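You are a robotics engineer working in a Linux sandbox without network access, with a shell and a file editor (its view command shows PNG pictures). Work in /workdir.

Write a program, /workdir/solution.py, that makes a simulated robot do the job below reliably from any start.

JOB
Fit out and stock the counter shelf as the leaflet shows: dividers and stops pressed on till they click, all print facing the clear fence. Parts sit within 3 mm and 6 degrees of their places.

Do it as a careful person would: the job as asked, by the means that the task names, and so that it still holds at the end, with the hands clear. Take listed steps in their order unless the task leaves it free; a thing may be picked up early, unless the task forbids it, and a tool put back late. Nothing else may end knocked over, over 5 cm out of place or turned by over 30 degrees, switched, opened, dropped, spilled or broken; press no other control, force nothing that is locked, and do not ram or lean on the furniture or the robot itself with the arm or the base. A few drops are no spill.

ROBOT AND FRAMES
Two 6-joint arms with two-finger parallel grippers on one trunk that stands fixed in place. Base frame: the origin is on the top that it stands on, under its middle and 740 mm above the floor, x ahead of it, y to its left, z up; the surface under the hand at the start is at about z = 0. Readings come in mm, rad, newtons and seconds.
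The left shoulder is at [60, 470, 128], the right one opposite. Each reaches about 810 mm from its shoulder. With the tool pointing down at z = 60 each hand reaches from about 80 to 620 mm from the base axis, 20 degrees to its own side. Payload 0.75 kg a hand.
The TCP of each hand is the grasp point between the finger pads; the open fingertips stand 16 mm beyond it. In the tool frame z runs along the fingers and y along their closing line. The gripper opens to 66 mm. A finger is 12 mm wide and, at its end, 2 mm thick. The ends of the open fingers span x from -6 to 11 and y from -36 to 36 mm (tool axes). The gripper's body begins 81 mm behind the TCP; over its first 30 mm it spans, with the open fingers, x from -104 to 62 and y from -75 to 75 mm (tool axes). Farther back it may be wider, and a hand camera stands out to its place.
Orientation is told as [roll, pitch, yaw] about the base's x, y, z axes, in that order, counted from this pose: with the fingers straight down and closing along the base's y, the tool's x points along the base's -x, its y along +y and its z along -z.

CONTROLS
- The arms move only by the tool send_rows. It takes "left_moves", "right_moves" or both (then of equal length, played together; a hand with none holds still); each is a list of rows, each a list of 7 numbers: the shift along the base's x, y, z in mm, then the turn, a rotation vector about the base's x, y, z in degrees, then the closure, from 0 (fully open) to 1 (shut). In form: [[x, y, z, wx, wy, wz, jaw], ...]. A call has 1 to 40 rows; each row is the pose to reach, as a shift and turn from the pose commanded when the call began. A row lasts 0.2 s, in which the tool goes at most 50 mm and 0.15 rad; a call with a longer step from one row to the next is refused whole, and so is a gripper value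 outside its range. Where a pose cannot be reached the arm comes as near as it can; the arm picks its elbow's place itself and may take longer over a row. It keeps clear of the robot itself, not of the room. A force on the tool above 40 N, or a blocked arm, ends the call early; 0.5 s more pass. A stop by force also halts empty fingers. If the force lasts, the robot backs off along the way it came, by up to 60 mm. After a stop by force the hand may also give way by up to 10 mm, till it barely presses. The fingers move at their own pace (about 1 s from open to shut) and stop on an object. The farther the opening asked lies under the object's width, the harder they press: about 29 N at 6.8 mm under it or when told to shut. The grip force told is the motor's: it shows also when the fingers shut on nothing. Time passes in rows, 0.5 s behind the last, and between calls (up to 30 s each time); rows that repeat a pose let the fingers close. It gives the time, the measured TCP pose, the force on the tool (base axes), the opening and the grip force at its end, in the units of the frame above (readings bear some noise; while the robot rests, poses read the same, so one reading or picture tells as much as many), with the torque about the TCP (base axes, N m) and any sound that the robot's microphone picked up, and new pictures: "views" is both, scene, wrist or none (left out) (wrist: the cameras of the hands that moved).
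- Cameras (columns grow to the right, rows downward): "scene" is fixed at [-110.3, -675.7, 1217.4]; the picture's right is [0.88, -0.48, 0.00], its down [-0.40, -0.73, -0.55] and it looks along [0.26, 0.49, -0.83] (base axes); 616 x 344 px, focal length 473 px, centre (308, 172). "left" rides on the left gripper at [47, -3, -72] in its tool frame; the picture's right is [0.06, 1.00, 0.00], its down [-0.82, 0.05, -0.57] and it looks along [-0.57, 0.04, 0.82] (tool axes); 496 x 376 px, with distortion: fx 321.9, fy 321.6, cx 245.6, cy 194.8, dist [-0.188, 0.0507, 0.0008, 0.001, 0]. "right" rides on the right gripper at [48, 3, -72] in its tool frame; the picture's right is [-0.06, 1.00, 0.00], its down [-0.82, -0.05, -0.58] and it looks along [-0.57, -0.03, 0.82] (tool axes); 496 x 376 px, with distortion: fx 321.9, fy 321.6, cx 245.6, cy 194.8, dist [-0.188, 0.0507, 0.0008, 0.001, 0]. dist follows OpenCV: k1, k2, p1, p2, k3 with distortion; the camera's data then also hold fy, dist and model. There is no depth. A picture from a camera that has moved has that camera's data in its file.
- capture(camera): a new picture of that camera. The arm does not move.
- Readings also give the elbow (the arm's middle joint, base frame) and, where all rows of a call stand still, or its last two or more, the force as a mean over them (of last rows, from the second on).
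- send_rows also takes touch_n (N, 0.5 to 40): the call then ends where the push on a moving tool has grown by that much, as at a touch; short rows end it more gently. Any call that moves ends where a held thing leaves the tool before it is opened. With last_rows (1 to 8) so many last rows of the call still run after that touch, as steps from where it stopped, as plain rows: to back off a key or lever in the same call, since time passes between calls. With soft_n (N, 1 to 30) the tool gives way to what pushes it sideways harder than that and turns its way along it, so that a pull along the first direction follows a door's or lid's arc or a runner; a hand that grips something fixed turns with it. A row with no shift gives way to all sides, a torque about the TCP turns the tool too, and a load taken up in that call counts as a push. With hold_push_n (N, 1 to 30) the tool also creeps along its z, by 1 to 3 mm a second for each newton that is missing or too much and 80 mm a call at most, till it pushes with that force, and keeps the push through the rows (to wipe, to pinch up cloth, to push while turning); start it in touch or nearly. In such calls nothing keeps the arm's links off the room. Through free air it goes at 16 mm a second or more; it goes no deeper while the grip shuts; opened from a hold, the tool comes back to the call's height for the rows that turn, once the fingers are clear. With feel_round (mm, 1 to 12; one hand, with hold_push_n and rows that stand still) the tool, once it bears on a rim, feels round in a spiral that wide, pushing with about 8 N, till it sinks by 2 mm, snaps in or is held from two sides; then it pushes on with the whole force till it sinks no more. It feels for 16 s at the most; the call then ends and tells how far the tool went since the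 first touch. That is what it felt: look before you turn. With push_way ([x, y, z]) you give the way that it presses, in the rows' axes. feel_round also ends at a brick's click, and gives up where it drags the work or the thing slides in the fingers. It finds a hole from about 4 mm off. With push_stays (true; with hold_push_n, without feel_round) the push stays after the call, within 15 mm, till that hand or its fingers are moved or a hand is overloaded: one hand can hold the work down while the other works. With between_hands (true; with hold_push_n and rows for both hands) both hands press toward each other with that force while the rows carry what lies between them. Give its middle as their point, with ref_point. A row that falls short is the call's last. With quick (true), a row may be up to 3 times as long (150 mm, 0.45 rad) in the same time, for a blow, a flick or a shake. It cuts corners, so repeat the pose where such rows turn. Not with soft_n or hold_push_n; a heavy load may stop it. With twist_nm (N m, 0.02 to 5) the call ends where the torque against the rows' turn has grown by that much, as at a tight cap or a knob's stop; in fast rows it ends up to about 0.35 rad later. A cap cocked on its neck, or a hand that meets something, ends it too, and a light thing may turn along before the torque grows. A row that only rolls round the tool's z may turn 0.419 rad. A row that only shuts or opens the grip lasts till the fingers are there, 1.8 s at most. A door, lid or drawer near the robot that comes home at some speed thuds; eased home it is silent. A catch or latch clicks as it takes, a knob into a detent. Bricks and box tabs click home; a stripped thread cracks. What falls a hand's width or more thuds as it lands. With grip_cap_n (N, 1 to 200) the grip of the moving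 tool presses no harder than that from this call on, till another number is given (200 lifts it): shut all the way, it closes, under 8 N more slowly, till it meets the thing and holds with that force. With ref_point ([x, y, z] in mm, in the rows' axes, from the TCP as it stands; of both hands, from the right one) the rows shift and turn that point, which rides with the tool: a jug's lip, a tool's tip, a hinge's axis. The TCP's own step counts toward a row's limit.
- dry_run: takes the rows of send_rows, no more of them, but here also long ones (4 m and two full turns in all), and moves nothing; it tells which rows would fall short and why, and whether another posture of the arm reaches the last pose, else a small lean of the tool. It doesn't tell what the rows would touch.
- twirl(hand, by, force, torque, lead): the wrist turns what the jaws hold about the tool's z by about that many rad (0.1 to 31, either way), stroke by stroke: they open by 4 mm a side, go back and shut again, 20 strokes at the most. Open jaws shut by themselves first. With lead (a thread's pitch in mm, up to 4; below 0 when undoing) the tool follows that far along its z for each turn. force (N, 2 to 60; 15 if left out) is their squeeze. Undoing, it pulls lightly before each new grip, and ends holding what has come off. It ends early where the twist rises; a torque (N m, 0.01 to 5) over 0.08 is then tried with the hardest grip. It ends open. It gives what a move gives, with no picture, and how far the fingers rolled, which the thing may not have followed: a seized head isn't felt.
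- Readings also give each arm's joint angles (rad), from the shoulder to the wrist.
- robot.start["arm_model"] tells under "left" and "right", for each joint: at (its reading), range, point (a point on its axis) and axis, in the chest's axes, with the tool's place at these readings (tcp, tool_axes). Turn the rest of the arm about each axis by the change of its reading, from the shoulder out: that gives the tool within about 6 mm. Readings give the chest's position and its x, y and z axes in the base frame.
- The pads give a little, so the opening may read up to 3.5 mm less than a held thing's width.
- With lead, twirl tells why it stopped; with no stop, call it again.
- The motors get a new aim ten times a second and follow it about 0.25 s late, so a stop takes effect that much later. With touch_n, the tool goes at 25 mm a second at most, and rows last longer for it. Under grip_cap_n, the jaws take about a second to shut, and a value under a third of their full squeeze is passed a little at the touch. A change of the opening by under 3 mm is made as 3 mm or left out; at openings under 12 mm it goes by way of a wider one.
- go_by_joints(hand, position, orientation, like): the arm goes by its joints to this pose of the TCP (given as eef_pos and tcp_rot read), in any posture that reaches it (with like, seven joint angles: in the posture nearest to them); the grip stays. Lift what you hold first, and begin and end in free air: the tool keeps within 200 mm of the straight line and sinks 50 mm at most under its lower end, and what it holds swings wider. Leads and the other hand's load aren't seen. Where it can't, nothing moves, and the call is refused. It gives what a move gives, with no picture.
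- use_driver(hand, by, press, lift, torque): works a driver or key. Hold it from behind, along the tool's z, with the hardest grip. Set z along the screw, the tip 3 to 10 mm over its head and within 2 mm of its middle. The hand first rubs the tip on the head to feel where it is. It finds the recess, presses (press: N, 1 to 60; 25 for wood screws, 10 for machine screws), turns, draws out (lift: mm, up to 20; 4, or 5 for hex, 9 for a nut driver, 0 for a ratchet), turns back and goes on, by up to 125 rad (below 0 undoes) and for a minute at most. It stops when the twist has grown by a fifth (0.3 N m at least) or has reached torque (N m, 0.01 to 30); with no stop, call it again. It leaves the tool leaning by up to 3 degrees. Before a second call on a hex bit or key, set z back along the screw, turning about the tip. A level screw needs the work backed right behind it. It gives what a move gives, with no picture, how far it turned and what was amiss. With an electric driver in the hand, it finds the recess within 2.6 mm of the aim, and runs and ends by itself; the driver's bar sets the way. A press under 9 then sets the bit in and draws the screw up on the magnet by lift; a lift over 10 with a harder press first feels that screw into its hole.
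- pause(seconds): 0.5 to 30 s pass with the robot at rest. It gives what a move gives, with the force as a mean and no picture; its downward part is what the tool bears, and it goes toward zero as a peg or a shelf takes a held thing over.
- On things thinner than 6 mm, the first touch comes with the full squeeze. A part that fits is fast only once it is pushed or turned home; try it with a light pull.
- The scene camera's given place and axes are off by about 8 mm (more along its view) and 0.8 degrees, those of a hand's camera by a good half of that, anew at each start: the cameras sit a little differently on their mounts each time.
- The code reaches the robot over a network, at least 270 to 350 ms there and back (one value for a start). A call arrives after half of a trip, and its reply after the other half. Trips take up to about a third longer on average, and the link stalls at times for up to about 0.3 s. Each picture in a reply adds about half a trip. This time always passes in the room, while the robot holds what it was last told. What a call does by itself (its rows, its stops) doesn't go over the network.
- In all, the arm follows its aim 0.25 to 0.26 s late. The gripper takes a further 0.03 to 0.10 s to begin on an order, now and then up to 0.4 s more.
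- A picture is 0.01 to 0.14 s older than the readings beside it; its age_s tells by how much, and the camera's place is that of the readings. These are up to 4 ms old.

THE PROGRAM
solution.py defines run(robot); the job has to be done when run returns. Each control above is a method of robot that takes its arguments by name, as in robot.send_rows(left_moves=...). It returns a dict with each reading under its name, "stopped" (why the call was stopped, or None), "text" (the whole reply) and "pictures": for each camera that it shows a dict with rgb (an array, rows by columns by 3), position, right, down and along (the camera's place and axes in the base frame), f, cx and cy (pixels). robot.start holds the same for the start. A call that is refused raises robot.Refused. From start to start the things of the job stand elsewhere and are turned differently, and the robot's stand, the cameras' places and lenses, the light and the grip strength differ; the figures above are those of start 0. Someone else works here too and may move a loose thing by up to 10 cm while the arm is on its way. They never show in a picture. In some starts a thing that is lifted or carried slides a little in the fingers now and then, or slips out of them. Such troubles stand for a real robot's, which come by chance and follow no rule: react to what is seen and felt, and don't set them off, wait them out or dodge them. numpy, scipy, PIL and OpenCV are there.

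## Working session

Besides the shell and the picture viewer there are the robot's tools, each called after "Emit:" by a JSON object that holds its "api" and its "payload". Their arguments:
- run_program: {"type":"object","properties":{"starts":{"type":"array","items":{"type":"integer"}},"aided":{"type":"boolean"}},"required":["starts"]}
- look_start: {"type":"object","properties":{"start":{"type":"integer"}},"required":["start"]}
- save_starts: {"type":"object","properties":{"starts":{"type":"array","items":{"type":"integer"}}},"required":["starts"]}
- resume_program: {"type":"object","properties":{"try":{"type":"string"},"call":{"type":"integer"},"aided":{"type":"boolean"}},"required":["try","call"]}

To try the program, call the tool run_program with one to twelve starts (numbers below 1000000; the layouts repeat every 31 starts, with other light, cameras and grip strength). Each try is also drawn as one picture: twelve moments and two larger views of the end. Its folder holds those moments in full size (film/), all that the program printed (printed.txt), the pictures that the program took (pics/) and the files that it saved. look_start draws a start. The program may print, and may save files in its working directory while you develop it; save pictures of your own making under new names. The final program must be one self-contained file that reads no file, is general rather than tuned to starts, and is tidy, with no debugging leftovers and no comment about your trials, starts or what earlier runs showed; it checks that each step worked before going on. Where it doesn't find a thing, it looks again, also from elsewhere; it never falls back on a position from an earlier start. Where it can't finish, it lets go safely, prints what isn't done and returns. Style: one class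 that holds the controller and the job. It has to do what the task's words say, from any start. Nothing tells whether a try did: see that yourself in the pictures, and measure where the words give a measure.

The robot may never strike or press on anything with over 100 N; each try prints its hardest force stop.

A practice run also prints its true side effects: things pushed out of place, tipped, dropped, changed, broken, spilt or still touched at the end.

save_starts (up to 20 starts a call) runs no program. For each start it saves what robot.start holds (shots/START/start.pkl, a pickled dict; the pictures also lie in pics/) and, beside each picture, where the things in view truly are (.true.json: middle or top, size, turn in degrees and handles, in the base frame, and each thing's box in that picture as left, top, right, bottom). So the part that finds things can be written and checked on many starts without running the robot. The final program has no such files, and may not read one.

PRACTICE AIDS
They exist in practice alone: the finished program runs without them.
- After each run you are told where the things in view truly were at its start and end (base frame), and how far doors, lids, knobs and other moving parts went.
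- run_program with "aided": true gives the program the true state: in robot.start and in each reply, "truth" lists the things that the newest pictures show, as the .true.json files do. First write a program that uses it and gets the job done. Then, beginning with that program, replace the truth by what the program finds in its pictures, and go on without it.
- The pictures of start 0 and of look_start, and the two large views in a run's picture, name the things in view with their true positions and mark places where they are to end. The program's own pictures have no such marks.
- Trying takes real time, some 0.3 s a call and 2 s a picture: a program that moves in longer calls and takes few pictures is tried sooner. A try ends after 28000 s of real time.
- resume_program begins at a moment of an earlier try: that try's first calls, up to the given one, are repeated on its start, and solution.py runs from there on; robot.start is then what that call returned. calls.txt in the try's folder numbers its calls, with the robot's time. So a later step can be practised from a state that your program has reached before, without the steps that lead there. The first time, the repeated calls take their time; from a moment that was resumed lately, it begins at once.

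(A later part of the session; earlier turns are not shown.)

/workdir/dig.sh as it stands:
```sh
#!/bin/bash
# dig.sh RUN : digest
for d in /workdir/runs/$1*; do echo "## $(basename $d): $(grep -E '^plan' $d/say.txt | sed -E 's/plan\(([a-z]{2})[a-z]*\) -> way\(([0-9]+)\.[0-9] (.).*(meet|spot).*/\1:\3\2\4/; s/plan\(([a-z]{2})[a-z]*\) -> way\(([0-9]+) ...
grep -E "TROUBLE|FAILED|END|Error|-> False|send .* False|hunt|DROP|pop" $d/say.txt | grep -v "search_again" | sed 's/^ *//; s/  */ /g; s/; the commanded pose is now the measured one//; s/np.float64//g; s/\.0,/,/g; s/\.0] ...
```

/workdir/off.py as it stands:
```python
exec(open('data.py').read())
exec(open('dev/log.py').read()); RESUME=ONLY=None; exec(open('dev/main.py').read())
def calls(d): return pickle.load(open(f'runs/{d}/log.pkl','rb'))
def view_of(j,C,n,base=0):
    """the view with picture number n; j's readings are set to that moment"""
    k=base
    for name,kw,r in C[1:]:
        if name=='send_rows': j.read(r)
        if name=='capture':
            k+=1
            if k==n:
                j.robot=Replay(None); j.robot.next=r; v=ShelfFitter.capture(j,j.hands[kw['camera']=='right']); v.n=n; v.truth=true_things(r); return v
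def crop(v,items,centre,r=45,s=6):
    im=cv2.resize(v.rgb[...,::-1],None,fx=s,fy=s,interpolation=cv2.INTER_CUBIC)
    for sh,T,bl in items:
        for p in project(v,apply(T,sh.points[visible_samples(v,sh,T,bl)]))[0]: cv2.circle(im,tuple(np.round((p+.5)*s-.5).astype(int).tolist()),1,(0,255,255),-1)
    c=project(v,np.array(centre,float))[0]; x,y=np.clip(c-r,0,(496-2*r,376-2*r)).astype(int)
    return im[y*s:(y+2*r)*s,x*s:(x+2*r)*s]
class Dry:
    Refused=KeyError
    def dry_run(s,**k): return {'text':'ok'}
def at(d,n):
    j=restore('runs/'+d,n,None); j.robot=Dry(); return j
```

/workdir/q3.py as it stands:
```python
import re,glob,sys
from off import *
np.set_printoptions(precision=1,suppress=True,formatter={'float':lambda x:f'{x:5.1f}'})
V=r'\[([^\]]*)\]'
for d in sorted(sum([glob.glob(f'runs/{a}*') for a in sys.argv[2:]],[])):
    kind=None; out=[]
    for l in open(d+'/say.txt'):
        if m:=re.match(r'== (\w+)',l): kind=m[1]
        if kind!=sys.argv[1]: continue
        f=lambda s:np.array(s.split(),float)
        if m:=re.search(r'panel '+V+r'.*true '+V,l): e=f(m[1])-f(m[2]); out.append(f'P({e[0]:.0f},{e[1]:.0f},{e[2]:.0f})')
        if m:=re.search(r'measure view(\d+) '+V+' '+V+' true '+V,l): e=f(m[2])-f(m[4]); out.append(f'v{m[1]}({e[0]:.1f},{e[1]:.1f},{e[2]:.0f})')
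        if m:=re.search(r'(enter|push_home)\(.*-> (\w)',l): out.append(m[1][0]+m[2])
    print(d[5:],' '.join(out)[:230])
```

Emit:
{"api": "run_program", "payload": {"starts": [98,99,100,101,102,103,104,105,106,107,108,109], "aided": true}}

```text
start 98: the program did not end by itself; ended at 173 s after 76 calls; force stops 0; side effects: none; picture: runs/047_start98/film.png
truly, at the start (base frame, mm): counter shelf middle [217.0, -178.0, 19.0], turned -144.0 degrees; front fence middle [427.0, -311.0, 25.0], turned -92.0 degrees; header board middle [475.0, -313.0, 76.0], turned -92.0 degrees; dish bar pack middle [341.0, -405.0, 34.0], turned 71.0 degrees; freshener pack middle [201.0, -405.0, 45.0], turned 14.0 degrees; rose soap pack middle [337.0, -614.0, 38.0], turned -142.0 degrees; lane divider middle [294.0, 8.0, 28.0], turned -88.0 degrees; lane divider middle [286.0, 48.0, 28.0], turned -96.0 degrees; lane divider middle [283.0, 102.0, 28.0], turned -92.0 degrees; lane divider middle [228.0, 145.0, 28.0], turned -104.0 degrees; back stop middle [426.0, 180.0, 6.0], turned -30.0 degrees; back stop middle [437.0, -95.0, 6.0], turned 40.0 degrees; back stop middle [424.0, 78.0, 6.0], turned -90.0 degrees; panel holder middle [451.0, -312.0, 13.0], turned -92.0 degrees; figure three tile middle [395.0, 293.0, 35.0], turned -90.0 degrees; figure four tile middle [325.0, 317.0, 35.0], turned -90.0 degrees
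truly, at the end (base frame, mm): counter shelf middle [217.0, -178.0, 19.0], turned -144.0 degrees; front fence middle [427.0, -311.0, 25.0], turned -92.0 degrees; header board middle [475.0, -313.0, 76.0], turned -92.0 degrees; dish bar pack middle [341.0, -405.0, 34.0], turned 71.0 degrees; freshener pack middle [201.0, -405.0, 45.0], turned 14.0 degrees; rose soap pack middle [337.0, -614.0, 38.0], turned -142.0 degrees; lane divider middle [294.0, 8.0, 28.0], turned -88.0 degrees; lane divider middle [286.0, 48.0, 28.0], turned -96.0 degrees; lane divider middle [283.0, 102.0, 28.0], turned -92.0 degrees; lane divider middle [228.0, 145.0, 28.0], turned -104.0 degrees; back stop middle [426.0, 180.0, 6.0], turned -30.0 degrees; back stop middle [437.0, -95.0, 6.0], turned 40.0 degrees; back stop middle [424.0, 78.0, 6.0], turned -90.0 degrees; panel holder middle [451.0, -312.0, 13.0], turned -92.0 degrees; counter shelf leaflet middle [647.0, -132.0, 133.0], turned -88.0 degrees; rupee tile middle [325.0, 413.0, 35.0], turned -90.0 degrees

start 99: the program ran to its end; ended at 1464 s after 813 calls; force stops 0; side effects: none; picture: runs/047_start99/film.png
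truly, at the start (base frame, mm): counter shelf middle [260.0, -7.0, 19.0], turned -99.0 degrees; front fence middle [455.0, -212.0, 25.0], turned -95.0 degrees; header board middle [503.0, -216.0, 76.0], turned -95.0 degrees; dish bar pack middle [328.0, -413.0, 34.0], turned 95.0 degrees; freshener pack middle [352.0, -230.0, 45.0], turned -136.0 degrees; rose soap pack middle [142.0, -312.0, 38.0], turned 10.0 degrees; lane divider middle [326.0, 195.0, 28.0], turned -90.0 degrees; lane divider middle [239.0, 240.0, 28.0], turned -99.0 degrees; lane divider middle [312.0, 299.0, 28.0], turned -93.0 degrees; lane divider middle [311.0, 352.0, 28.0], turned -92.0 degrees; back stop middle [506.0, 95.0, 6.0], turned -14.0 degrees; back stop middle [198.0, 391.0, 6.0], turned 61.0 degrees; back stop middle [437.0, 85.0, 6.0], turned 156.0 degrees; panel holder middle [479.0, -214.0, 13.0], turned -95.0 degrees; counter shelf leaflet middle [669.0, 182.0, 133.0], turned -91.0 degrees; figure three tile middle [395.0, 493.0, 35.0], turned -90.0 degrees
truly, at the end (base frame, mm): counter shelf middle [260.0, -7.0, 19.0], turned -99.0 degrees; front fence middle [197.0, 3.0, 35.0], turned -99.0 degrees; header board middle [325.0, -17.0, 86.0], turned -99.0 degrees; dish bar pack middle [239.0, 74.0, 52.0], turned -98.0 degrees; freshener pack middle [225.0, -12.0, 63.0], turned -99.0 degrees; rose soap pack middle [215.0, -90.0, 56.0], turned -99.0 degrees; lane divider middle [239.0, -138.0, 46.0], turned -99.0 degrees; lane divider middle [253.0, -51.0, 46.0], turned 81.0 degrees; lane divider middle [281.0, 124.0, 46.0], turned 81.0 degrees; lane divider middle [264.0, 17.0, 46.0], turned 81.0 degrees; back stop middle [273.0, 71.0, 39.0], turned -99.0 degrees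; figure four tile middle [325.0, 517.0, 35.0], turned -90.0 degrees; figure three tile middle [395.0, 493.0, 35.0], turned -90.0 degrees; figure one tile middle [395.0, 541.0, 35.0], turned -90.0 degrees; figure nine tile middle [395.0, 589.0, 35.0], turned -90.0 degrees; figure holder middle [360.0, 565.0, 8.0], turned -90.0 degrees
Trouble: the right hand has not got through.
Trouble: the red is not where it was.
The shelf is fitted out and stocked.

start 100: the program ran to its end; ended at 1414 s after 806 calls; force stops 0; side effects: none; picture: runs/047_start100/film.png
truly, at the start (base frame, mm): counter shelf middle [310.0, -100.0, 19.0], turned -90.0 degrees; front fence middle [465.0, -324.0, 25.0], turned -95.0 degrees; header board middle [513.0, -328.0, 76.0], turned -95.0 degrees; dish bar pack middle [375.0, -359.0, 34.0], turned -73.0 degrees; freshener pack middle [178.0, -310.0, 45.0], turned 70.0 degrees; rose soap pack middle [262.0, -442.0, 38.0], turned -105.0 degrees; lane divider middle [368.0, 105.0, 28.0], turned -95.0 degrees; lane divider middle [227.0, 128.0, 28.0], turned -94.0 degrees; lane divider middle [415.0, 224.0, 28.0], turned -123.0 degrees; lane divider middle [152.0, 237.0, 28.0], turned -62.0 degrees; back stop middle [251.0, 352.0, 6.0], turned 130.0 degrees; back stop middle [500.0, 107.0, 6.0], turned -54.0 degrees; back stop middle [468.0, -32.0, 6.0], turned -163.0 degrees; panel holder middle [489.0, -326.0, 13.0], turned -95.0 degrees; figure three tile middle [395.0, 393.0, 35.0], turned -90.0 degrees; figure four tile middle [325.0, 417.0, 35.0], turned -90.0 degrees
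truly, at the end (base frame, mm): counter shelf middle [310.0, -100.0, 19.0], turned -90.0 degrees; front fence middle [246.0, -100.0, 35.0], turned -90.0 degrees; header board middle [376.0, -99.0, 86.0], turned -90.0 degrees; dish bar pack middle [279.0, -20.0, 52.0], turned -90.0 degrees; freshener pack middle [277.0, -109.0, 63.0], turned -90.0 degrees; rose soap pack middle [277.0, -188.0, 56.0], turned -90.0 degrees; lane divider middle [310.0, -233.0, 46.0], turned 90.0 degrees; lane divider middle [310.0, -144.0, 46.0], turned 90.0 degrees; lane divider middle [310.0, 33.0, 46.0], turned 90.0 degrees; lane divider middle [310.0, -76.0, 46.0], turned 90.0 degrees; back stop middle [311.0, -110.0, 39.0], turned -90.0 degrees; back stop middle [311.0, -188.0, 39.0], turned -90.0 degrees; rupee tile middle [325.0, 513.0, 35.0], turned -90.0 degrees; figure five tile middle [325.0, 465.0, 35.0], turned -90.0 degrees; figure nine tile middle [395.0, 489.0, 35.0], turned -90.0 degrees; figure seven tile middle [395.0, 537.0, 35.0], turned -90.0 degrees
The shelf is fitted out and stocked.

start 101: the program ran to its end; ended at 1714 s after 928 calls; force stops 0; side effects: none; picture: runs/047_start101/film.png
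truly, at the start (base frame, mm): counter shelf middle [260.0, -100.0, 19.0], turned -90.0 degrees; front fence middle [393.0, -268.0, 25.0], turned -99.0 degrees; header board middle [440.0, -276.0, 76.0], turned -99.0 degrees; dish bar pack middle [108.0, -193.0, 34.0], turned 80.0 degrees; freshener pack middle [127.0, -322.0, 45.0], turned -39.0 degrees; rose soap pack middle [277.0, -508.0, 38.0], turned -79.0 degrees; lane divider middle [192.0, 93.0, 28.0], turned -65.0 degrees; lane divider middle [342.0, 143.0, 28.0], turned -71.0 degrees; lane divider middle [265.0, 193.0, 28.0], turned -86.0 degrees; lane divider middle [258.0, 274.0, 28.0], turned -99.0 degrees; back stop middle [104.0, 186.0, 6.0], turned 130.0 degrees; back stop middle [394.0, -71.0, 6.0], turned -160.0 degrees; back stop middle [433.0, 255.0, 6.0], turned -136.0 degrees; figure three tile middle [345.0, 393.0, 35.0], turned -90.0 degrees; figure one tile middle [345.0, 441.0, 35.0], turned -90.0 degrees; figure four tile middle [275.0, 417.0, 35.0], turned -90.0 degrees
truly, at the end (base frame, mm): counter shelf middle [260.0, -100.0, 19.0], turned -90.0 degrees; front fence middle [196.0, -100.0, 35.0], turned -90.0 degrees; header board middle [326.0, -100.0, 86.0], turned -90.0 degrees; dish bar pack middle [226.0, -22.0, 52.0], turned -90.0 degrees; freshener pack middle [227.0, -110.0, 63.0], turned -89.0 degrees; rose soap pack middle [227.0, -190.0, 56.0], turned -90.0 degrees; lane divider middle [260.0, 33.0, 46.0], turned -90.0 degrees; lane divider middle [260.0, -233.0, 46.0], turned 90.0 degrees; lane divider middle [260.0, -76.0, 46.0], turned 90.0 degrees; lane divider middle [260.0, -144.0, 46.0], turned 90.0 degrees; back stop middle [261.0, -21.0, 39.0], turned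 -90.0 degrees; back stop middle [261.0, -110.0, 39.0], turned 90.0 degrees; figure nine tile middle [345.0, 489.0, 35.0], turned -90.0 degrees; figure seven tile middle [345.0, 537.0, 35.0], turned -90.0 degrees; rupee tile middle [275.0, 513.0, 35.0], turned -90.0 degrees; figure one tile middle [345.0, 441.0, 35.0], turned -90.0 degrees
Trouble: the blue does not sit right.
Trouble: the green is not where it was.
The shelf is fitted out and stocked.

start 102: the program ran to its end; ended at 1645 s after 1003 calls; force stops 0; side effects: none; picture: runs/047_start102/film.png
truly, at the start (base frame, mm): counter shelf middle [260.0, -50.0, 19.0], turned -90.0 degrees; front fence middle [385.0, -155.0, 25.0], turned -91.0 degrees; header board middle [433.0, -156.0, 76.0], turned -91.0 degrees; dish bar pack middle [286.0, -335.0, 34.0], turned -78.0 degrees; freshener pack middle [124.0, -354.0, 45.0], turned 154.0 degrees; rose soap pack middle [246.0, -481.0, 38.0], turned -171.0 degrees; lane divider middle [181.0, 135.0, 28.0], turned -91.0 degrees; lane divider middle [347.0, 189.0, 28.0], turned -64.0 degrees; lane divider middle [212.0, 248.0, 28.0], turned -85.0 degrees; lane divider middle [302.0, 338.0, 28.0], turned -120.0 degrees; back stop middle [146.0, -96.0, 6.0], turned -99.0 degrees; back stop middle [402.0, 333.0, 6.0], turned -19.0 degrees; back stop middle [432.0, 261.0, 6.0], turned -38.0 degrees; counter shelf leaflet middle [606.0, 154.0, 133.0], turned -90.0 degrees; figure three tile middle [345.0, 443.0, 35.0], turned -90.0 degrees; figure four tile middle [275.0, 467.0, 35.0], turned -90.0 degrees
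truly, at the end (base frame, mm): counter shelf middle [260.0, -50.0, 19.0], turned -90.0 degrees; front fence middle [196.0, -50.0, 35.0], turned -90.0 degrees; header board middle [326.0, -50.0, 86.0], turned -90.0 degrees; dish bar pack middle [227.0, 29.0, 52.0], turned -90.0 degrees; freshener pack middle [228.0, -60.0, 63.0], turned -90.0 degrees; rose soap pack middle [227.0, -139.0, 56.0], turned -90.0 degrees; lane divider middle [260.0, 83.0, 46.0], turned -90.0 degrees; lane divider middle [260.0, -94.0, 46.0], turned -90.0 degrees; lane divider middle [260.0, -183.0, 46.0], turned -90.0 degrees; lane divider middle [260.0, -26.0, 46.0], turned 90.0 degrees; back stop middle [261.0, 29.0, 39.0], turned -91.0 degrees; figure nine tile middle [345.0, 539.0, 35.0], turned -90.0 degrees; figure one tile middle [345.0, 491.0, 35.0], turned -90.0 degrees; figure five tile middle [275.0, 515.0, 35.0], turned -90.0 degrees; figure seven tile middle [345.0, 587.0, 35.0], turned -90.0 degrees; rupee tile middle [275.0, 563.0, 35.0], turned -90.0 degrees
Trouble: the blue is not where it was.
Trouble: the blue does not sit right.
The shelf is fitted out and stocked.

start 103: the program ran to its end; ended at 3237 s after 1755 calls; force stops 0; side effects: none; picture: runs/047_start103/film.png
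truly, at the start (base frame, mm): counter shelf middle [203.0, -99.0, 19.0], turned 108.0 degrees; front fence middle [472.0, -288.0, 25.0], turned -88.0 degrees; header board middle [520.0, -287.0, 76.0], turned -88.0 degrees; dish bar pack middle [394.0, -102.0, 34.0], turned -99.0 degrees; freshener pack middle [102.0, -312.0, 45.0], turned -3.0 degrees; rose soap pack middle [300.0, -381.0, 38.0], turned 63.0 degrees; lane divider middle [404.0, 22.0, 28.0], turned -63.0 degrees; lane divider middle [218.0, 130.0, 28.0], turned -109.0 degrees; lane divider middle [362.0, 170.0, 28.0], turned -126.0 degrees; lane divider middle [280.0, 266.0, 28.0], turned -98.0 degrees; back stop middle [497.0, 196.0, 6.0], turned 89.0 degrees; back stop middle [485.0, 269.0, 6.0], turned -28.0 degrees; back stop middle [405.0, 256.0, 6.0], turned 170.0 degrees; panel holder middle [496.0, -288.0, 13.0], turned -88.0 degrees; figure three tile middle [395.0, 393.0, 35.0], turned -90.0 degrees; figure four tile middle [325.0, 417.0, 35.0], turned -90.0 degrees
truly, at the end (base frame, mm): counter shelf middle [203.0, -99.0, 19.0], turned 108.0 degrees; front fence middle [264.0, -79.0, 35.0], turned -72.0 degrees; header board middle [518.0, -286.0, 76.0], turned -89.0 degrees; dish bar pack middle [259.0, -162.0, 52.0], turned 108.0 degrees; freshener pack middle [232.0, -79.0, 63.0], turned 108.0 degrees; rose soap pack middle [207.0, -5.0, 56.0], turned 108.0 degrees; lane divider middle [211.0, -122.0, 46.0], turned 108.0 degrees; lane divider middle [162.0, 27.0, 46.0], turned 108.0 degrees; lane divider middle [189.0, -57.0, 46.0], turned 108.0 degrees; lane divider middle [244.0, -225.0, 46.0], turned -72.0 degrees; back stop middle [175.0, -15.0, 39.0], turned -72.0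 degrees; back stop middle [199.0, -90.0, 39.0], turned 108.0 degrees; rupee tile middle [325.0, 513.0, 35.0], turned -90.0 degrees; figure five tile middle [325.0, 465.0, 35.0], turned -90.0 degrees; figure nine tile middle [395.0, 489.0, 35.0], turned -90.0 degrees; figure seven tile middle [395.0, 537.0, 35.0], turned -90.0 degrees
Trouble: the green does not sit right.
Trouble: the red does not sit right.
Trouble: the header does not go home.
Trouble: the header does not go home.
Trouble: the header does not go home.
Trouble: the header does not go home.
Trouble: the header does not go home.
Trouble: the header does not go home.
Trouble: the header does not go home.
Trouble: the header does not go home.
Trouble: the header does not go home.
Trouble: the header does not go home.
Trouble: the header does not go home.
Trouble: the header does not go home.
Not done: 1 x header.

start 104: the program ran to its end; ended at 1258 s after 687 calls; force stops 0; side effects: none; picture: runs/047_start104/film.png
truly, at the start (base frame, mm): counter shelf middle [277.0, -3.0, 19.0], turned 93.0 degrees; front fence middle [408.0, -199.0, 25.0], turned -95.0 degrees; header board middle [455.0, -203.0, 76.0], turned -95.0 degrees; dish bar pack middle [119.0, -82.0, 34.0], turned 102.0 degrees; freshener pack middle [426.0, 82.0, 45.0], turned 91.0 degrees; rose soap pack middle [256.0, -229.0, 38.0], turned -138.0 degrees; lane divider middle [117.0, 79.0, 28.0], turned -73.0 degrees; lane divider middle [154.0, 186.0, 28.0], turned -102.0 degrees; lane divider middle [269.0, 253.0, 28.0], turned -116.0 degrees; lane divider middle [261.0, 326.0, 28.0], turned -85.0 degrees; back stop middle [409.0, 412.0, 6.0], turned -173.0 degrees; back stop middle [395.0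, 300.0, 6.0], turned -132.0 degrees; back stop middle [262.0, 417.0, 6.0], turned 135.0 degrees; figure three tile middle [345.0, 493.0, 35.0], turned -90.0 degrees; figure one tile middle [345.0, 541.0, 35.0], turned -90.0 degrees; figure four tile middle [275.0, 517.0, 35.0], turned -90.0 degrees
truly, at the end (base frame, mm): counter shelf middle [277.0, -3.0, 19.0], turned 93.0 degrees; front fence middle [341.0, 0.0, 35.0], turned -87.0 degrees; header board middle [211.0, -6.0, 86.0], turned 93.0 degrees; dish bar pack middle [314.0, -79.0, 52.0], turned 93.0 degrees; freshener pack middle [310.0, 8.0, 63.0], turned 93.0 degrees; rose soap pack middle [305.0, 87.0, 56.0], turned 93.0 degrees; lane divider middle [278.0, -27.0, 46.0], turned 93.0 degrees; lane divider middle [275.0, 41.0, 46.0], turned -87.0 degrees; lane divider middle [270.0, 130.0, 46.0], turned -87.0 degrees; lane divider middle [284.0, -136.0, 46.0], turned 93.0 degrees; back stop middle [280.0, -82.0, 39.0], turned 94.0 degrees; back stop middle [272.0, 85.0, 39.0], turned 92.0 degrees; back stop middle [276.0, 7.0, 39.0], turned 93.0 degrees; figure three tile middle [345.0, 493.0, 35.0], turned -90.0 degrees; figure one tile middle [345.0, 541.0, 35.0], turned -90.0 degrees; figure four tile middle [275.0, 517.0, 35.0], turned -90.0 degrees
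The shelf is fitted out and stocked.

start 105: the program ran to its end; ended at 1478 s after 790 calls; force stops 0; side effects: none; picture: runs/047_start105/film.png
truly, at the start (base frame, mm): counter shelf middle [170.0, -20.0, 19.0], turned 98.0 degrees; front fence middle [450.0, -154.0, 25.0], turned -90.0 degrees; header board middle [498.0, -154.0, 76.0], turned -90.0 degrees; dish bar pack middle [335.0, -121.0, 34.0], turned 85.0 degrees; freshener pack middle [438.0, 51.0, 45.0], turned -112.0 degrees; rose soap pack middle [153.0, -250.0, 38.0], turned 37.0 degrees; lane divider middle [387.0, 141.0, 28.0], turned -118.0 degrees; lane divider middle [314.0, 246.0, 28.0], turned -91.0 degrees; lane divider middle [229.0, 192.0, 28.0], turned -89.0 degrees; lane divider middle [173.0, 340.0, 28.0], turned -124.0 degrees; back stop middle [515.0, 43.0, 6.0], turned 107.0 degrees; back stop middle [326.0, 372.0, 6.0], turned -48.0 degrees; back stop middle [485.0, 142.0, 6.0], turned 45.0 degrees; panel holder middle [474.0, -154.0, 13.0], turned -90.0 degrees; figure three tile middle [395.0, 493.0, 35.0], turned -90.0 degrees; figure four tile middle [325.0, 517.0, 35.0], turned -90.0 degrees
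truly, at the end (base frame, mm): counter shelf middle [170.0, -20.0, 19.0], turned 98.0 degrees; front fence middle [233.0, -11.0, 35.0], turned -82.0 degrees; header board middle [497.0, -152.0, 76.0], turned -90.0 degrees; dish bar pack middle [213.0, -93.0, 52.0], turned 98.0 degrees; freshener pack middle [201.0, -6.0, 63.0], turned 98.0 degrees; rose soap pack middle [190.0, 73.0, 56.0], turned 98.0 degrees; lane divider middle [164.0, 24.0, 46.0], turned 98.0 degrees; lane divider middle [151.0, 112.0, 46.0], turned 98.0 degrees; lane divider middle [189.0, -152.0, 46.0], turned 98.0 degrees; lane divider middle [173.0, -44.0, 46.0], turned -82.0 degrees; back stop middle [181.0, -98.0, 39.0], turned 98.0 degrees; back stop middle [157.0, 68.0, 39.0], turned 99.0 degrees; back stop middle [168.0, -10.0, 39.0], turned -82.0 degrees; figure four tile middle [325.0, 517.0, 35.0], turned -90.0 degrees; figure five tile middle [325.0, 565.0, 35.0], turned -90.0 degrees; figure one tile middle [395.0, 541.0, 35.0], turned -90.0 degrees
Trouble: the red does not sit right.
Trouble: the red does not sit right.
Trouble: no hand reaches the place of the header.
Trouble: no hand reaches the place of the header.
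Trouble: no hand reaches the place of the header.
Trouble: no hand reaches the place of the header.
Trouble: no hand reaches the place of the header.
Trouble: no hand reaches the place of the header.
Trouble: no hand reaches the place of the header.
Trouble: no hand reaches the place of the header.
Trouble: no hand reaches the place of the header.
Trouble: no hand reaches the place of the header.
Trouble: no hand reaches the place of the header.
Trouble: no hand reaches the place of the header.
Not done: 1 x header.

start 106: the program ran to its end; ended at 1359 s after 811 calls; force stops 0; side effects: none; picture: runs/047_start106/film.png
truly, at the start (base frame, mm): counter shelf middle [243.0, -14.0, 19.0], turned -23.0 degrees; front fence middle [453.0, -205.0, 25.0], turned -92.0 degrees; header board middle [501.0, -207.0, 76.0], turned -92.0 degrees; dish bar pack middle [326.0, -289.0, 34.0], turned 30.0 degrees; freshener pack middle [207.0, -201.0, 45.0], turned -99.0 degrees; rose soap pack middle [148.0, -340.0, 38.0], turned 40.0 degrees; lane divider middle [370.0, 174.0, 28.0], turned -61.0 degrees; lane divider middle [228.0, 183.0, 28.0], turned -82.0 degrees; lane divider middle [211.0, 278.0, 28.0], turned -92.0 degrees; lane divider middle [254.0, 231.0, 28.0], turned -90.0 degrees; back stop middle [368.0, 248.0, 6.0], turned -115.0 degrees; back stop middle [412.0, 318.0, 6.0], turned 55.0 degrees; back stop middle [500.0, 221.0, 6.0], turned 118.0 degrees; figure three tile middle [395.0, 493.0, 35.0], turned -90.0 degrees; figure four tile middle [325.0, 517.0, 35.0], turned -90.0 degrees; panel holder middle [477.0, -206.0, 13.0], turned -92.0 degrees
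truly, at the end (base frame, mm): counter shelf middle [243.0, -14.0, 19.0], turned -23.0 degrees; front fence middle [219.0, -73.0, 35.0], turned -23.0 degrees; header board middle [269.0, 47.0, 86.0], turned -23.0 degrees; dish bar pack middle [158.0, -14.0, 52.0], turned -22.0 degrees; freshener pack middle [239.0, -47.0, 63.0], turned -23.0 degrees; rose soap pack middle [314.0, -76.0, 56.0], turned -23.0 degrees; lane divider middle [120.0, 37.0, 46.0], turned -23.0 degrees; lane divider middle [284.0, -31.0, 46.0], turned -23.0 degrees; lane divider middle [221.0, -5.0, 46.0], turned 157.0 degrees; lane divider middle [366.0, -65.0, 46.0], turned 157.0 degrees; back stop middle [325.0, -47.0, 39.0], turned -23.0 degrees; figure four tile middle [325.0, 517.0, 35.0], turned -90.0 degrees; figure five tile middle [325.0, 565.0, 35.0], turned -90.0 degrees; figure three tile middle [395.0, 493.0, 35.0], turned -90.0 degrees; figure one tile middle [395.0, 541.0, 35.0], turned -90.0 degrees; rupee tile middle [325.0, 613.0, 35.0], turned -90.0 degrees
The shelf is fitted out and stocked.

start 107: the program did not end by itself; ended at 197 s after 88 calls; force stops 0; side effects: none; picture: runs/047_start107/film.png
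truly, at the start (base frame, mm): counter shelf middle [234.0, 12.0, 19.0], turned 36.0 degrees; front fence middle [442.0, -234.0, 25.0], turned -94.0 degrees; header board middle [490.0, -238.0, 76.0], turned -94.0 degrees; dish bar pack middle [210.0, -410.0, 34.0], turned 20.0 degrees; freshener pack middle [632.0, -182.0, 45.0], turned -23.0 degrees; rose soap pack middle [273.0, -224.0, 38.0], turned 15.0 degrees; lane divider middle [301.0, 208.0, 28.0], turned -91.0 degrees; lane divider middle [307.0, 254.0, 28.0], turned -83.0 degrees; lane divider middle [296.0, 306.0, 28.0], turned -93.0 degrees; lane divider middle [356.0, 371.0, 28.0], turned -64.0 degrees; back stop middle [404.0, 275.0, 6.0], turned -180.0 degrees; back stop middle [484.0, 347.0, 6.0], turned -29.0 degrees; back stop middle [439.0, 116.0, 6.0], turned -16.0 degrees; figure three tile middle [395.0, 493.0, 35.0], turned -90.0 degrees; panel holder middle [466.0, -236.0, 13.0], turned -94.0 degrees; figure four tile middle [325.0, 517.0, 35.0], turned -90.0 degrees
truly, at the end (base frame, mm): counter shelf middle [234.0, 12.0, 19.0], turned 36.0 degrees; front fence middle [442.0, -234.0, 25.0], turned -94.0 degrees; header board middle [490.0, -238.0, 76.0], turned -94.0 degrees; dish bar pack middle [210.0, -410.0, 34.0], turned 20.0 degrees; freshener pack middle [632.0, -182.0, 45.0], turned -23.0 degrees; rose soap pack middle [273.0, -224.0, 38.0], turned 15.0 degrees; lane divider middle [301.0, 208.0, 28.0], turned -91.0 degrees; lane divider middle [307.0, 254.0, 28.0], turned -83.0 degrees; lane divider middle [296.0, 306.0, 28.0], turned -93.0 degrees; lane divider middle [356.0, 371.0, 28.0], turned -64.0 degrees; back stop middle [404.0, 275.0, 6.0], turned -180.0 degrees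; back stop middle [484.0, 347.0, 6.0], turned -29.0 degrees; back stop middle [439.0, 116.0, 6.0], turned -16.0 degrees; panel holder middle [466.0, -236.0, 13.0], turned -94.0 degrees; figure four tile middle [325.0, 517.0, 35.0], turned -90.0 degrees; figure five tile middle [325.0, 565.0, 35.0], turned -90.0 degrees

start 108: the program ran to its end; ended at 1429 s after 806 calls; force stops 0; side effects: none; picture: runs/047_start108/film.png
truly, at the start (base frame, mm): counter shelf middle [343.0, 28.0, 19.0], turned 3.0 degrees; front fence middle [404.0, -231.0, 25.0], turned -94.0 degrees; header board middle [452.0, -235.0, 76.0], turned -94.0 degrees; dish bar pack middle [311.0, -227.0, 34.0], turned 104.0 degrees; freshener pack middle [161.0, -172.0, 45.0], turned -17.0 degrees; rose soap pack middle [153.0, -354.0, 38.0], turned -62.0 degrees; lane divider middle [148.0, 140.0, 28.0], turned -86.0 degrees; lane divider middle [227.0, 199.0, 28.0], turned -87.0 degrees; lane divider middle [308.0, 144.0, 28.0], turned -90.0 degrees; lane divider middle [174.0, 271.0, 28.0], turned -84.0 degrees; back stop middle [99.0, -37.0, 6.0], turned -30.0 degrees; back stop middle [431.0, 255.0, 6.0], turned 104.0 degrees; back stop middle [311.0, 298.0, 6.0], turned 83.0 degrees; panel holder middle [428.0, -233.0, 13.0], turned -94.0 degrees; figure three tile middle [345.0, 443.0, 35.0], turned -90.0 degrees; figure four tile middle [275.0, 467.0, 35.0], turned -90.0 degrees
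truly, at the end (base frame, mm): counter shelf middle [343.0, 28.0, 19.0], turned 3.0 degrees; front fence middle [346.0, -36.0, 35.0], turned -177.0 degrees; header board middle [340.0, 94.0, 86.0], turned 3.0 degrees; dish bar pack middle [268.0, -10.0, 52.0], turned 4.0 degrees; freshener pack middle [354.0, -4.0, 63.0], turned 3.0 degrees; rose soap pack middle [433.0, 1.0, 56.0], turned 4.0 degrees; lane divider middle [319.0, 27.0, 46.0], turned 3.0 degrees; lane divider middle [387.0, 31.0, 46.0], turned 3.0 degrees; lane divider middle [476.0, 36.0, 46.0], turned 3.0 degrees; lane divider middle [210.0, 20.0, 46.0], turned -177.0 degrees; back stop middle [431.0, 34.0, 39.0], turned 3.0 degrees; figure nine tile middle [345.0, 539.0, 35.0], turned -90.0 degrees; figure one tile middle [345.0, 491.0, 35.0], turned -90.0 degrees; figure five tile middle [275.0, 515.0, 35.0], turned -90.0 degrees; rupee tile middle [275.0, 563.0, 35.0], turned -90.0 degrees; figure four tile middle [275.0, 467.0, 35.0], turned -90.0 degrees
Trouble: the right hand has not got through.
The shelf is fitted out and stocked.

start 109: the program did not end by itself; ended at 187 s after 84 calls; force stops 0; side effects: none; picture: runs/047_start109/film.png
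truly, at the start (base frame, mm): counter shelf middle [262.0, 4.0, 19.0], turned -136.0 degrees; front fence middle [456.0, -190.0, 25.0], turned -90.0 degrees; header board middle [504.0, -190.0, 76.0], turned -90.0 degrees; dish bar pack middle [394.0, -331.0, 34.0], turned -78.0 degrees; freshener pack middle [302.0, -240.0, 45.0], turned 14.0 degrees; rose soap pack middle [271.0, -337.0, 38.0], turned 104.0 degrees; lane divider middle [253.0, 194.0, 28.0], turned -95.0 degrees; lane divider middle [208.0, 256.0, 28.0], turned -87.0 degrees; lane divider middle [308.0, 301.0, 28.0], turned -84.0 degrees; lane divider middle [214.0, 360.0, 28.0], turned -81.0 degrees; back stop middle [465.0, 120.0, 6.0], turned 39.0 degrees; back stop middle [495.0, 38.0, 6.0], turned -122.0 degrees; back stop middle [399.0, 221.0, 6.0], turned -120.0 degrees; panel holder middle [480.0, -190.0, 13.0], turned -90.0 degrees; counter shelf leaflet middle [650.0, 185.0, 133.0], turned -91.0 degrees; figure three tile middle [395.0, 493.0, 35.0], turned -90.0 degrees
truly, at the end (base frame, mm): counter shelf middle [262.0, 4.0, 19.0], turned -136.0 degrees; front fence middle [456.0, -190.0, 25.0], turned -90.0 degrees; header board middle [504.0, -190.0, 76.0], turned -90.0 degrees; dish bar pack middle [394.0, -331.0, 34.0], turned -78.0 degrees; freshener pack middle [302.0, -240.0, 45.0], turned 14.0 degrees; rose soap pack middle [271.0, -337.0, 38.0], turned 104.0 degrees; lane divider middle [253.0, 194.0, 28.0], turned -95.0 degrees; lane divider middle [208.0, 256.0, 28.0], turned -87.0 degrees; lane divider middle [308.0, 301.0, 28.0], turned -84.0 degrees; lane divider middle [214.0, 360.0, 28.0], turned -81.0 degrees; back stop middle [465.0, 120.0, 6.0], turned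 39.0 degrees; back stop middle [495.0, 38.0, 6.0], turned -122.0 degrees; back stop middle [399.0, 221.0, 6.0], turned -120.0 degrees; panel holder middle [480.0, -190.0, 13.0], turned -90.0 degrees; figure four tile middle [325.0, 517.0, 35.0], turned -90.0 degrees; figure five tile middle [325.0, 565.0, 35.0], turned -90.0 degrees
```

```bash
cd /workdir; for s in 98 107 109; do ls runs/047_start$s | head -20 | tr '\n' ' '; echo; cat runs/047_start$s/printed.txt | tail; tail -5 runs/047_start$s/say.txt; tail -3 runs/047_start$s/calls.txt | cut -c1-200; done; df -h /workdir /tmp; free -m; du -sh runs
```

```text
calls.txt film film.png pics printed.txt say.txt solution.py v35.jpg 
survey() #0 t0 r0
  refit holder v35r 0.78/665 [ 0.6  0.1 -0.9] [ 0.1  0.4 -0. ] 
74 160.1 s send_rows
75 172.1 s send_rows
76 172.5 s capture
calls.txt film film.png pics printed.txt say.txt solution.py v41.jpg 
survey() #0 t0 r0
  refit holder v41r 0.84/686 [-0.3 -1.2 -0.3] [0.3 1.  0.1] 
86 178.4 s send_rows
87 195.8 s send_rows
88 196.2 s capture
calls.txt film film.png pics printed.txt say.txt solution.py v39.jpg 
survey() #0 t0 r0
  refit holder v39r 0.82/645 [ 1.6 -1.1  1. ] [ 0.   0.7 -0. ] 
82 170.7 s send_rows
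83 186.7 s send_rows
84 187.1 s capture
Filesystem      Size  Used Avail Use% Mounted on
/dev/vda        252G   19G   63G  24% /
/dev/vda        252G   19G   63G  24% /
               total        used        free      shared  buff/cache   available
Mem:            3984         386        2576          13        1275        3598
Swap:              0           0           0
17G	runs
```

```bash
cd /workdir && (dmesg 2>/dev/null | grep -i -E "oom|killed" | tail -5); ./dig.sh 047 16 170 | cut -c1-220; python3 q3.py header 047
```

```text
## 047_start100: st:l8H st:l8H st:r8H di:l8S di:r0 di:l8S di:r0 di:l3 di:l0 fe:r10 gr:r0 bl:r0 re:r0 he:r0 
enter(left [-79 1 18] 0) -> False
refit stop v73l 0.40/212 [-0. -0.1 -0.6] [ 0.2 0.4 -0.2] FAILED
enter(right [ 0 67 18] 0) -> False
enter(right [ 0 67 18] 1) -> False
END {} 807 156 1413.7
## 047_start101: st:l8H st:r8H st:l9H di:l20H di:l1 di:l20H di:l0 fe:r10 bl:r0 re:r0 gr:r30S gr:l0 bl:r0 gr:r0 he:r0 
enter(right [ 10 -32 18] 0) -> False
refit blue v116l 0.27/214 [-0.2 1.8 2.9] [ 0.2 0.3 -0.1] FAILED
sits_right(blue [ 10 -32 18] ) -> False [-1.9 0.4 0. ] true [ 14. -32. 68.] yaw 0 tilt 14
TROUBLE the blue does not sit right
hunt hunt118.pkl blue [ 217.7 -129.9 0. ] 22s [([229, -93, 92], 78, (0.33), 473), ([231, -115, 96], 17, (0.27), 437), ([60, -44, 73], 85, (0.24), 378)] TRUE [([228, -114,
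enter(right [ 89 -33 18] 0) -> False
refit green v135l 0.10/70 [-8.6 -0.7 0.2] [ 0.2 -0. -1.6] FAILED
TROUBLE the green is not where it was
register(view136 shelf) -> False 0.73/60
hunt hunt136.pkl green [390.7 61.5 0. ] 14s [([423, -2, 36], 0, (0.75), 559), ([423, -2, 36], 0, (0.75), 559), ([445, 21, 37], 0, (0.39), 497)] TRUE [([422, -9, 34], 0)]
hunt hunt140.pkl blue [ 233.9 -118.7 0. ] 11s [([230, -110, 69], 14, (0.86), 354), ([252, -116, 91], 90, (0.55), 401), ([207, -116, 91], 89, (0.49), 436)] TRUE [([228, -1
sits_right(blue [ 10 -32 18] ) -> False [ 0.9 -2.7 -1.7] true [ 10. -33. 63.] yaw 1 tilt 0
sits_right(red [ 89 -32 18] ) -> False [ 1.9 -1.5 -1.6] true [ 90. -33. 56.] yaw 0 tilt 0
END {} 929 181 1713.5
## 047_start102: st:l8H st:l8H st:r9H di:l20H di:l20H di:l0 di:l0 fe:r10 gr:r0 re:r0 bl:r54S bl:l0 bl:l0 bl:r0 he:r0 
send right False None None [ 0.3 -0.4 0.9] OOR #825
refit blue v129r 0.18/83 [0.4 0.4 0.2] [ 0.9 -1.1 -0.2] FAILED
refit blue v129r 0.23/79 [-2.3 -1.6 3.4] [-1.6 2.3 -0.1] FAILED
refit blue v129r 0.31/82 [-4.3 -2.5 -2.6] [-6.2 11.3 0. ] FAILED
refit blue v130l 0.24/134 [ 4.6 -5.9 1.3] [0.1 0.4 5. ] FAILED
TROUBLE the blue is not where it was
hunt hunt131.pkl blue [390.4 60.3 0. ] 18s [([398, 52, 47], 0, (0.81), 513), ([398, 52, 47], 0, (0.81), 513), ([398, 52, 47], 0, (0.81), 513)] TRUE [([399, 53, 45], 0)]
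sits_right(blue [ 10 -32 18] ) -> False [-0.7 -2.3 0.8] true [ 9. -37. 64.] yaw 0 tilt 3
TROUBLE the blue does not sit right
enter(right [ 0 67 18] 0) -> False
END {} 1004 170 1645.0
## 047_start103: st:l8H st:l8H st:l8H di:r0 di:l8S di:r0 di:l0 di:l0 fe:r10 gr:r0 gr:r0 re:r0 re:l0 bl:r0 he:r1 he:r14 he:r16 he:r21 he:r22 he:r25 he:r10 he:r15 he:r15 he:r15 he:r20 he:r25 
sits_right(green [-79 -32 18] ) -> False [-2.4 0.6 0.2] true [-81. -32.6 52. ] yaw 0 tilt 0
TROUBLE the green does not sit right
sits_right(red [ 89 -33 18] ) -> False [ 1. -3.2 -0.3] true [ 89.8 -34.4 56. ] yaw 0 tilt 0
TROUBLE the red does not sit right
enter(right [ 0 67 18] 0) -> False
enter(right [ 0 67 18] 1) -> False
enter(right [ 0 67 18] -1) -> False
enter(right [ 0 67 18] 0) -> False
enter(right [ 0 67 18] 1) -> False
enter(right [ 0 67 18] -1) -> False
TROUBLE the header does not go home
enter(right [ 0 67 18] 0) -> False
enter(right [ 0 67 18] 1) -> False
enter(right [ 0 67 18] -1) -> False
enter(right [ 0 67 18] 0) -> False
enter(right [ 0 67 18] 1) -> False
## 047_start104: st:l8H st:l8H st:l8H di:l20H di:l0 di:l0 di:l2 fe:r10 bl:l0 re:r3 gr:r5 he:r0 
END {} 688 147 1258.3
## 047_start105: st:l25S st:r9H st:l10H st:l21S st:l9H di:l0 di:l8S di:r0 di:l0 di:l0 fe:r10 gr:r0 re:r8S re:l0 re:l0 bl:l5 re:l0 
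sits_right(red [ 89 -32 18] ) -> False [ 0.2 -2.6 -0.1] true [ 89. -34.7 56. ] yaw 0 tilt 0
TROUBLE the red does not sit right
sits_right(red [ 89 -32 18] ) -> False [-1.3 -2.3 0. ] true [ 87.2 -33.5 56. ] yaw 0 tilt 0
TROUBLE the red does not sit right
push_home(left [ 89 -32 18] view152) -> False
TROUBLE no hand reaches the place of the header
END {'header': 1} 791 161 1478.3
## 047_start106: st:l8H st:l8H st:l8H di:l5 di:l5 di:l0 di:l0 fe:r10 gr:r0 bl:r0 re:r0 he:r15H 
enter(left [ 0 67 18] 0) -> False
push_home(left [ 0 67 18] view143) -> False
END {} 812 156 1359.1
## 047_start107: 
## 047_start108: st:l10H st:l8H st:r24S st:r0 st:l12H di:l2 di:l0 di:l0 di:l0 fe:r10 gr:r0 bl:r0 re:r6 he:r15H 
TROUBLE the right hand has not got through
enter(right [-79 -32 18] 0) -> False
sits_right(blue [ 10 -32 18] ) -> False [-1.4 -2.7 -1.4] true [ 9.3 -32.5 63. ] yaw 0 tilt 0
END {} 807 155 1428.6
## 047_start109: 
## 047_start98: 
## 047_start99: st:l8H st:l8H st:r8S st:l0 st:l8H di:l20H di:l0 di:l0 di:l0 fe:r10 gr:r0 bl:r0 re:r0 re:r0 he:r0 
refit stop v55r 0.37/92 [ 0.1 -0.3 1. ] [-0.1 0.3 -0.4] FAILED
TROUBLE the right hand has not got through
refit red v129r 0.30/60 [-7.3 5.9 -0.7] [-0. -0. -1.1] FAILED
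TROUBLE the red is not where it was
register(view130 shelf) -> False 0.00/0
hunt hunt130.pkl red [ 147.8 -310.8 0. ] 18s [([194, -353, 39], 0, (0.67), 513), ([194, -353, 39], 0, (0.67), 513), ([194, -353, 39], 0, (0.67), 513)] TRUE [([186, -354, 
sits_right(blue [ 10 -32 18] ) -> False [-0.1 -2.5 -0.6] true [ 10.4 -33.8 63. ] yaw 0 tilt 0
enter(right [ 0 67 18] 0) -> False
sits_right(green [-79 -32 18] ) -> False [ 3.6 -0.1 -1.8] true [-76.7 -33.4 52. ] yaw 1 tilt 0
END {} 814 164 1464.0
047_start100 P(2,0,-1) v143(2.6,1.6,-0) eF v145(2.1,0.8,-1) eF v147(2.4,0.5,-2) eT v149(2.4,2.2,-0) pT
047_start101 P(2,1,-0) v172(-0.9,0.3,1) eT v174(-0.3,-0.3,0) pT
047_start102 P(2,-0,-0) v159(0.2,-0.6,0) eF v161(0.1,-0.4,-0) eT v163(-1.6,0.9,0) pT
047_start103 P(-0,2,-0) v152(-0.7,2.0,-1) eF v154(-1.3,2.0,-1) eF v156(-1.3,2.5,-1) eF v158(-1.0,1.5,-2) eF v160(-1.3,2.5,-2) eF v162(-1.2,2.1,-1) eF P(-0,2,-1) v167(-1.3,2.7,-2) eF v169(-1.3,1.7,-2) eF v171(-1.5,2.1,-1) eF v173(-1.5,1.9,-1) e
047_start104 P(-2,1,-0) v138(-0.7,0.1,-2) eT v140(-1.8,1.5,0) pT
047_start105 
047_start106 P(1,-1,-1) P(0,2,-1) v141(-0.9,0.4,-0) eF v143(-0.1,0.7,-0) eT v145(-0.2,0.3,0) pF v147(-0.4,0.2,0) eT v149(-0.6,0.1,1) pT
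047_start107 
047_start108 P(1,0,1) P(1,1,-0) v146(-0.1,0.6,0) eT v148(-0.7,1.0,1) pT
047_start109 
047_start98 
047_start99 P(2,1,0) v152(1.7,1.2,-0) eF v154(1.3,1.6,-1) eT v156(1.9,0.8,-1) pT
```

```bash
cd /workdir && grep -A42 -m1 "== header" runs/047_start103/say.txt | cut -c1-170; cat q5.py; cat mont.py
```

```text
== header #680
  read_print(header) #680 t1287 r832
    refit holder v147r 0.73/422 [-4.6  1.6 -3.9] [-0.3  0.  -0.8] 
plan(header) -> way(1.8 rightg(x-20 c0.9) > rightg(x-20 c0.9))
pick_up(right header g(x-20 c0.9)) #683 t1296 r837
  refit holder v148r 0.69/226 [ 1.8 -0.   1.6] [ 0.6 -0.3  0.5] 
  refit holder v149r 0.63/245 [ 0.  -0.8  0.2] [ 0.3  0.  -0. ] 
insert(right [ 0 67 18]) #693 t1316 r844
  refit shelf v150r 0.61/752 [ 0.2 -0.4  1.7] [-0.1 -0.1  0.2] 
  refit header v150r 0.72/48 [-0.2  0.8 -0.4] [ 0.6  0.1 -0.3] 
  measure None [ -0.8  68.9 135.7] [ 2.5  1.1 -0.4] true [ -3.   68.3 137. ] yaw 0 tilt 3
  register(view151 shelf) -> True 0.72/434
  refit header v151l 0.86/194 [ 0.5 -3.1  0.9] [-0.7  0.4  0.1] 
  panel [ -4.5  70.1 136.5] tilt 3.5 true [ -4.   68.6 137. ] yaw 0 tilt 3
  glide 1 [-1.1 -0.8 29.2] yaw -0.24 F [ 1.7  3.4 -0.4]
  refit shelf v153r 0.66/603 [ 0.2 -0.5 -0.3] [ 0.  -0.2 -0.2] 
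  register(view152 shelf) -> True 0.70/1084
  refit header v153r 0.85/230 [-0.7 -0.7 -1.2] [-0.1  0.6 -0.1] 
  measure view152 [ -1.5  67.5 113.8] [ 0.6 -0.1 -0.2] true [ -0.8  65.5 115. ] yaw 0 tilt 1
    glide 1 [-0.7 -0.3 21.8] yaw 0.38 F [ 0.2 -0.3 -0.1]
    settle 8 [-0.2 -0.  22.8] yaw -0.06 F [1.1 2.5 0. ]
    glide 1 [ 0.8 -0.1 18.4] yaw 0.08 F [ 0.8 -1.5  9.7]
    press (7, 0) [ 0.9 -0.2 18.4] yaw 0.17 F [ 1.2  0.8 11.3]
    press (7, 2) [ 0.8  0.4 18.5] yaw 0.49 F [-0.7  0.  11.4]
    press (7, 3.5) [ 0.8  0.6 18.4] yaw 0.44 F [ 0.7 -0.6  9.6]
  enter(right [ 0 67 18] 0) -> False
  glide 1 [ 0.   1.5 25.3] yaw -0.02 F [ 0.2  1.1 -2.5]
  refit shelf v155r 0.66/603 [-0.3 -0.3 -0.6] [-0.1 -0.2  0. ] 
  register(view154 shelf) -> True 0.68/1087
  refit header v155r 0.84/232 [ 0.  -0.1 -0.1] [-0.   0.  -0.1] 
  measure view154 [  0.1  67.8 111.8] [ 0.4 -0.  -0.2] true [  1.4  65.8 113. ] yaw 0 tilt 1
    glide 1 [-5.1 -0.4 27. ] yaw 0.06 F [-0.6 -2.8 -0.7]
    settle 8 [-3.7  0.4 27.9] yaw -0.04 F [-0.3 -0.2  0.5]
    glide 1 [-5.3 -1.5 19. ] yaw -0.71 F [ 1.6 -1.4  7.4]
    press (7, 0) [-6.1 -1.3 18.4] yaw -0.42 F [0.4 2.3 9.6]
    press (7, 2) [-6.  -1.  18.4] yaw -0.33 F [-0.6 -1.1  6.6]
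    press (7, 3.5) [-7.   0.1 18.1] yaw -0.13 F [0.6 0.5 8.4]
  enter(right [ 0 67 18] 1) -> False
  glide 1 [-1.1 -0.1 27.9] yaw -0.11 F [ 0.9  3.  -0.1]
  refit shelf v157r 0.67/601 [-0.2  0.2  1. ] [ 0.2 -0.  -0. ] 
  register(view156 shelf) -> True 0.69/1088
  refit header v157r 0.85/236 [-0.9  2.9  1.5] [3.4 1.  0.2] 
  measure view156 [  1.7  66.7 113.9] [-0.1 -3.4  0.1] true [  3.   64.2 115. ] yaw 0 tilt 4
# collects (state, own, witness, truth) for each measure with a witness
import re,glob,sys
from off import *
out=[]
for d in sorted(glob.glob('runs/04[45]*')):
    C=calls(d[5:]); kind=None
    for l in open(d+'/say.txt'):
        if m:=re.match(r'== (\w+)',l): kind=m[1]
        if m:=re.search(r'refit \w+ v(\d+)',l): own=int(m[1])
        if (m:=re.search(r'measure view(\d+) ',l)) and kind in ('header','fence','divider','stop'):
            w=int(m[1]); own=w+1
            if not os.path.exists(f'{d}/m{own}.pkl'): print('none',d,own); continue
            st,npic=pickle.load(open(f'{d}/m{own}.pkl','rb'))
            j=ShelfFitter.__new__(ShelfFitter); vars(j).update(st); j.views=[]
            qs=[(h.q.copy(),h.opening) for h in j.hands]
            W=view_of(j,C,w); O=view_of(j,C,own)
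            j.robot=None; j.reply=None
            out.append((d[5:],kind,j,O,W))
pickle.dump(out,open('meas.pkl','wb')); print(len(out))
import sys,cv2,numpy as np,glob
def mont(files,dst,cols=3,s=1,rot=False,crop=None):
    ims=[]
    for f in files:
        im=cv2.imread(f) if isinstance(f,str) else f
        if crop: im=im[crop[1]:crop[3],crop[0]:crop[2]]
        if rot: im=np.ascontiguousarray(im[::-1,::-1])
        im=cv2.resize(im,None,fx=s,fy=s,interpolation=cv2.INTER_CUBIC if s>=1 else cv2.INTER_AREA)
        if isinstance(f,str): cv2.putText(im,'/'.join(f.split('/')[-3::2])[:-4],(2,12),0,.45,(0,255,255),1)
        ims.append(im)
    H=max(i.shape[0] for i in ims);W=max(i.shape[1] for i in ims)
    rows=(len(ims)+cols-1)//cols
    o=np.zeros((rows*H,cols*W,3),np.uint8)
    for k,im in enumerate(ims): o[k//cols*H:k//cols*H+im.shape[0],k%cols*W:k%cols*W+im.shape[1]]=im
    cv2.imwrite(dst,o)
if __name__=='__main__':
    a=sys.argv
    mont(a[5:],a[1],int(a[2]),float(a[3]),a[4]=='r')
```

```bash
cd /workdir && ls runs/047_start103/pics | sed -n 152,158p; python3 mont.py v/a.png 2 1.6 n runs/047_start103/pics/*152_left.png runs/047_start103/v152.jpg runs/047_start103/pics/*153_right.png runs/047_start103/v153.jpg
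```

```text
117_left.png
1188_left.json
1188_left.png
1193_right.json
1193_right.png
1195_left.json
1195_left.png[ WARN:0@0.007] global loadsave.cpp:275 findDecoder imread_('runs/047_start103/pics/*152_left.png'): can't open/read file: check file path/integrity
Traceback (most recent call last):
  File "/workdir/mont.py", line 18, in <module>
    mont(a[5:],a[1],int(a[2]),float(a[3]),a[4]=='r')
    ~~~~^^^^^^^^^^^^^^^^^^^^^^^^^^^^^^^^^^^^^^^^^^^^
  File "/workdir/mont.py", line 8, in mont
    im=cv2.resize(im,None,fx=s,fy=s,interpolation=cv2.INTER_CUBIC if s>=1 else cv2.INTER_AREA)
cv2.error: OpenCV(4.12.0) /io/opencv/modules/imgproc/src/resize.cpp:4208: error: (-215:Assertion failed) !ssize.empty() in function 'resize'
```

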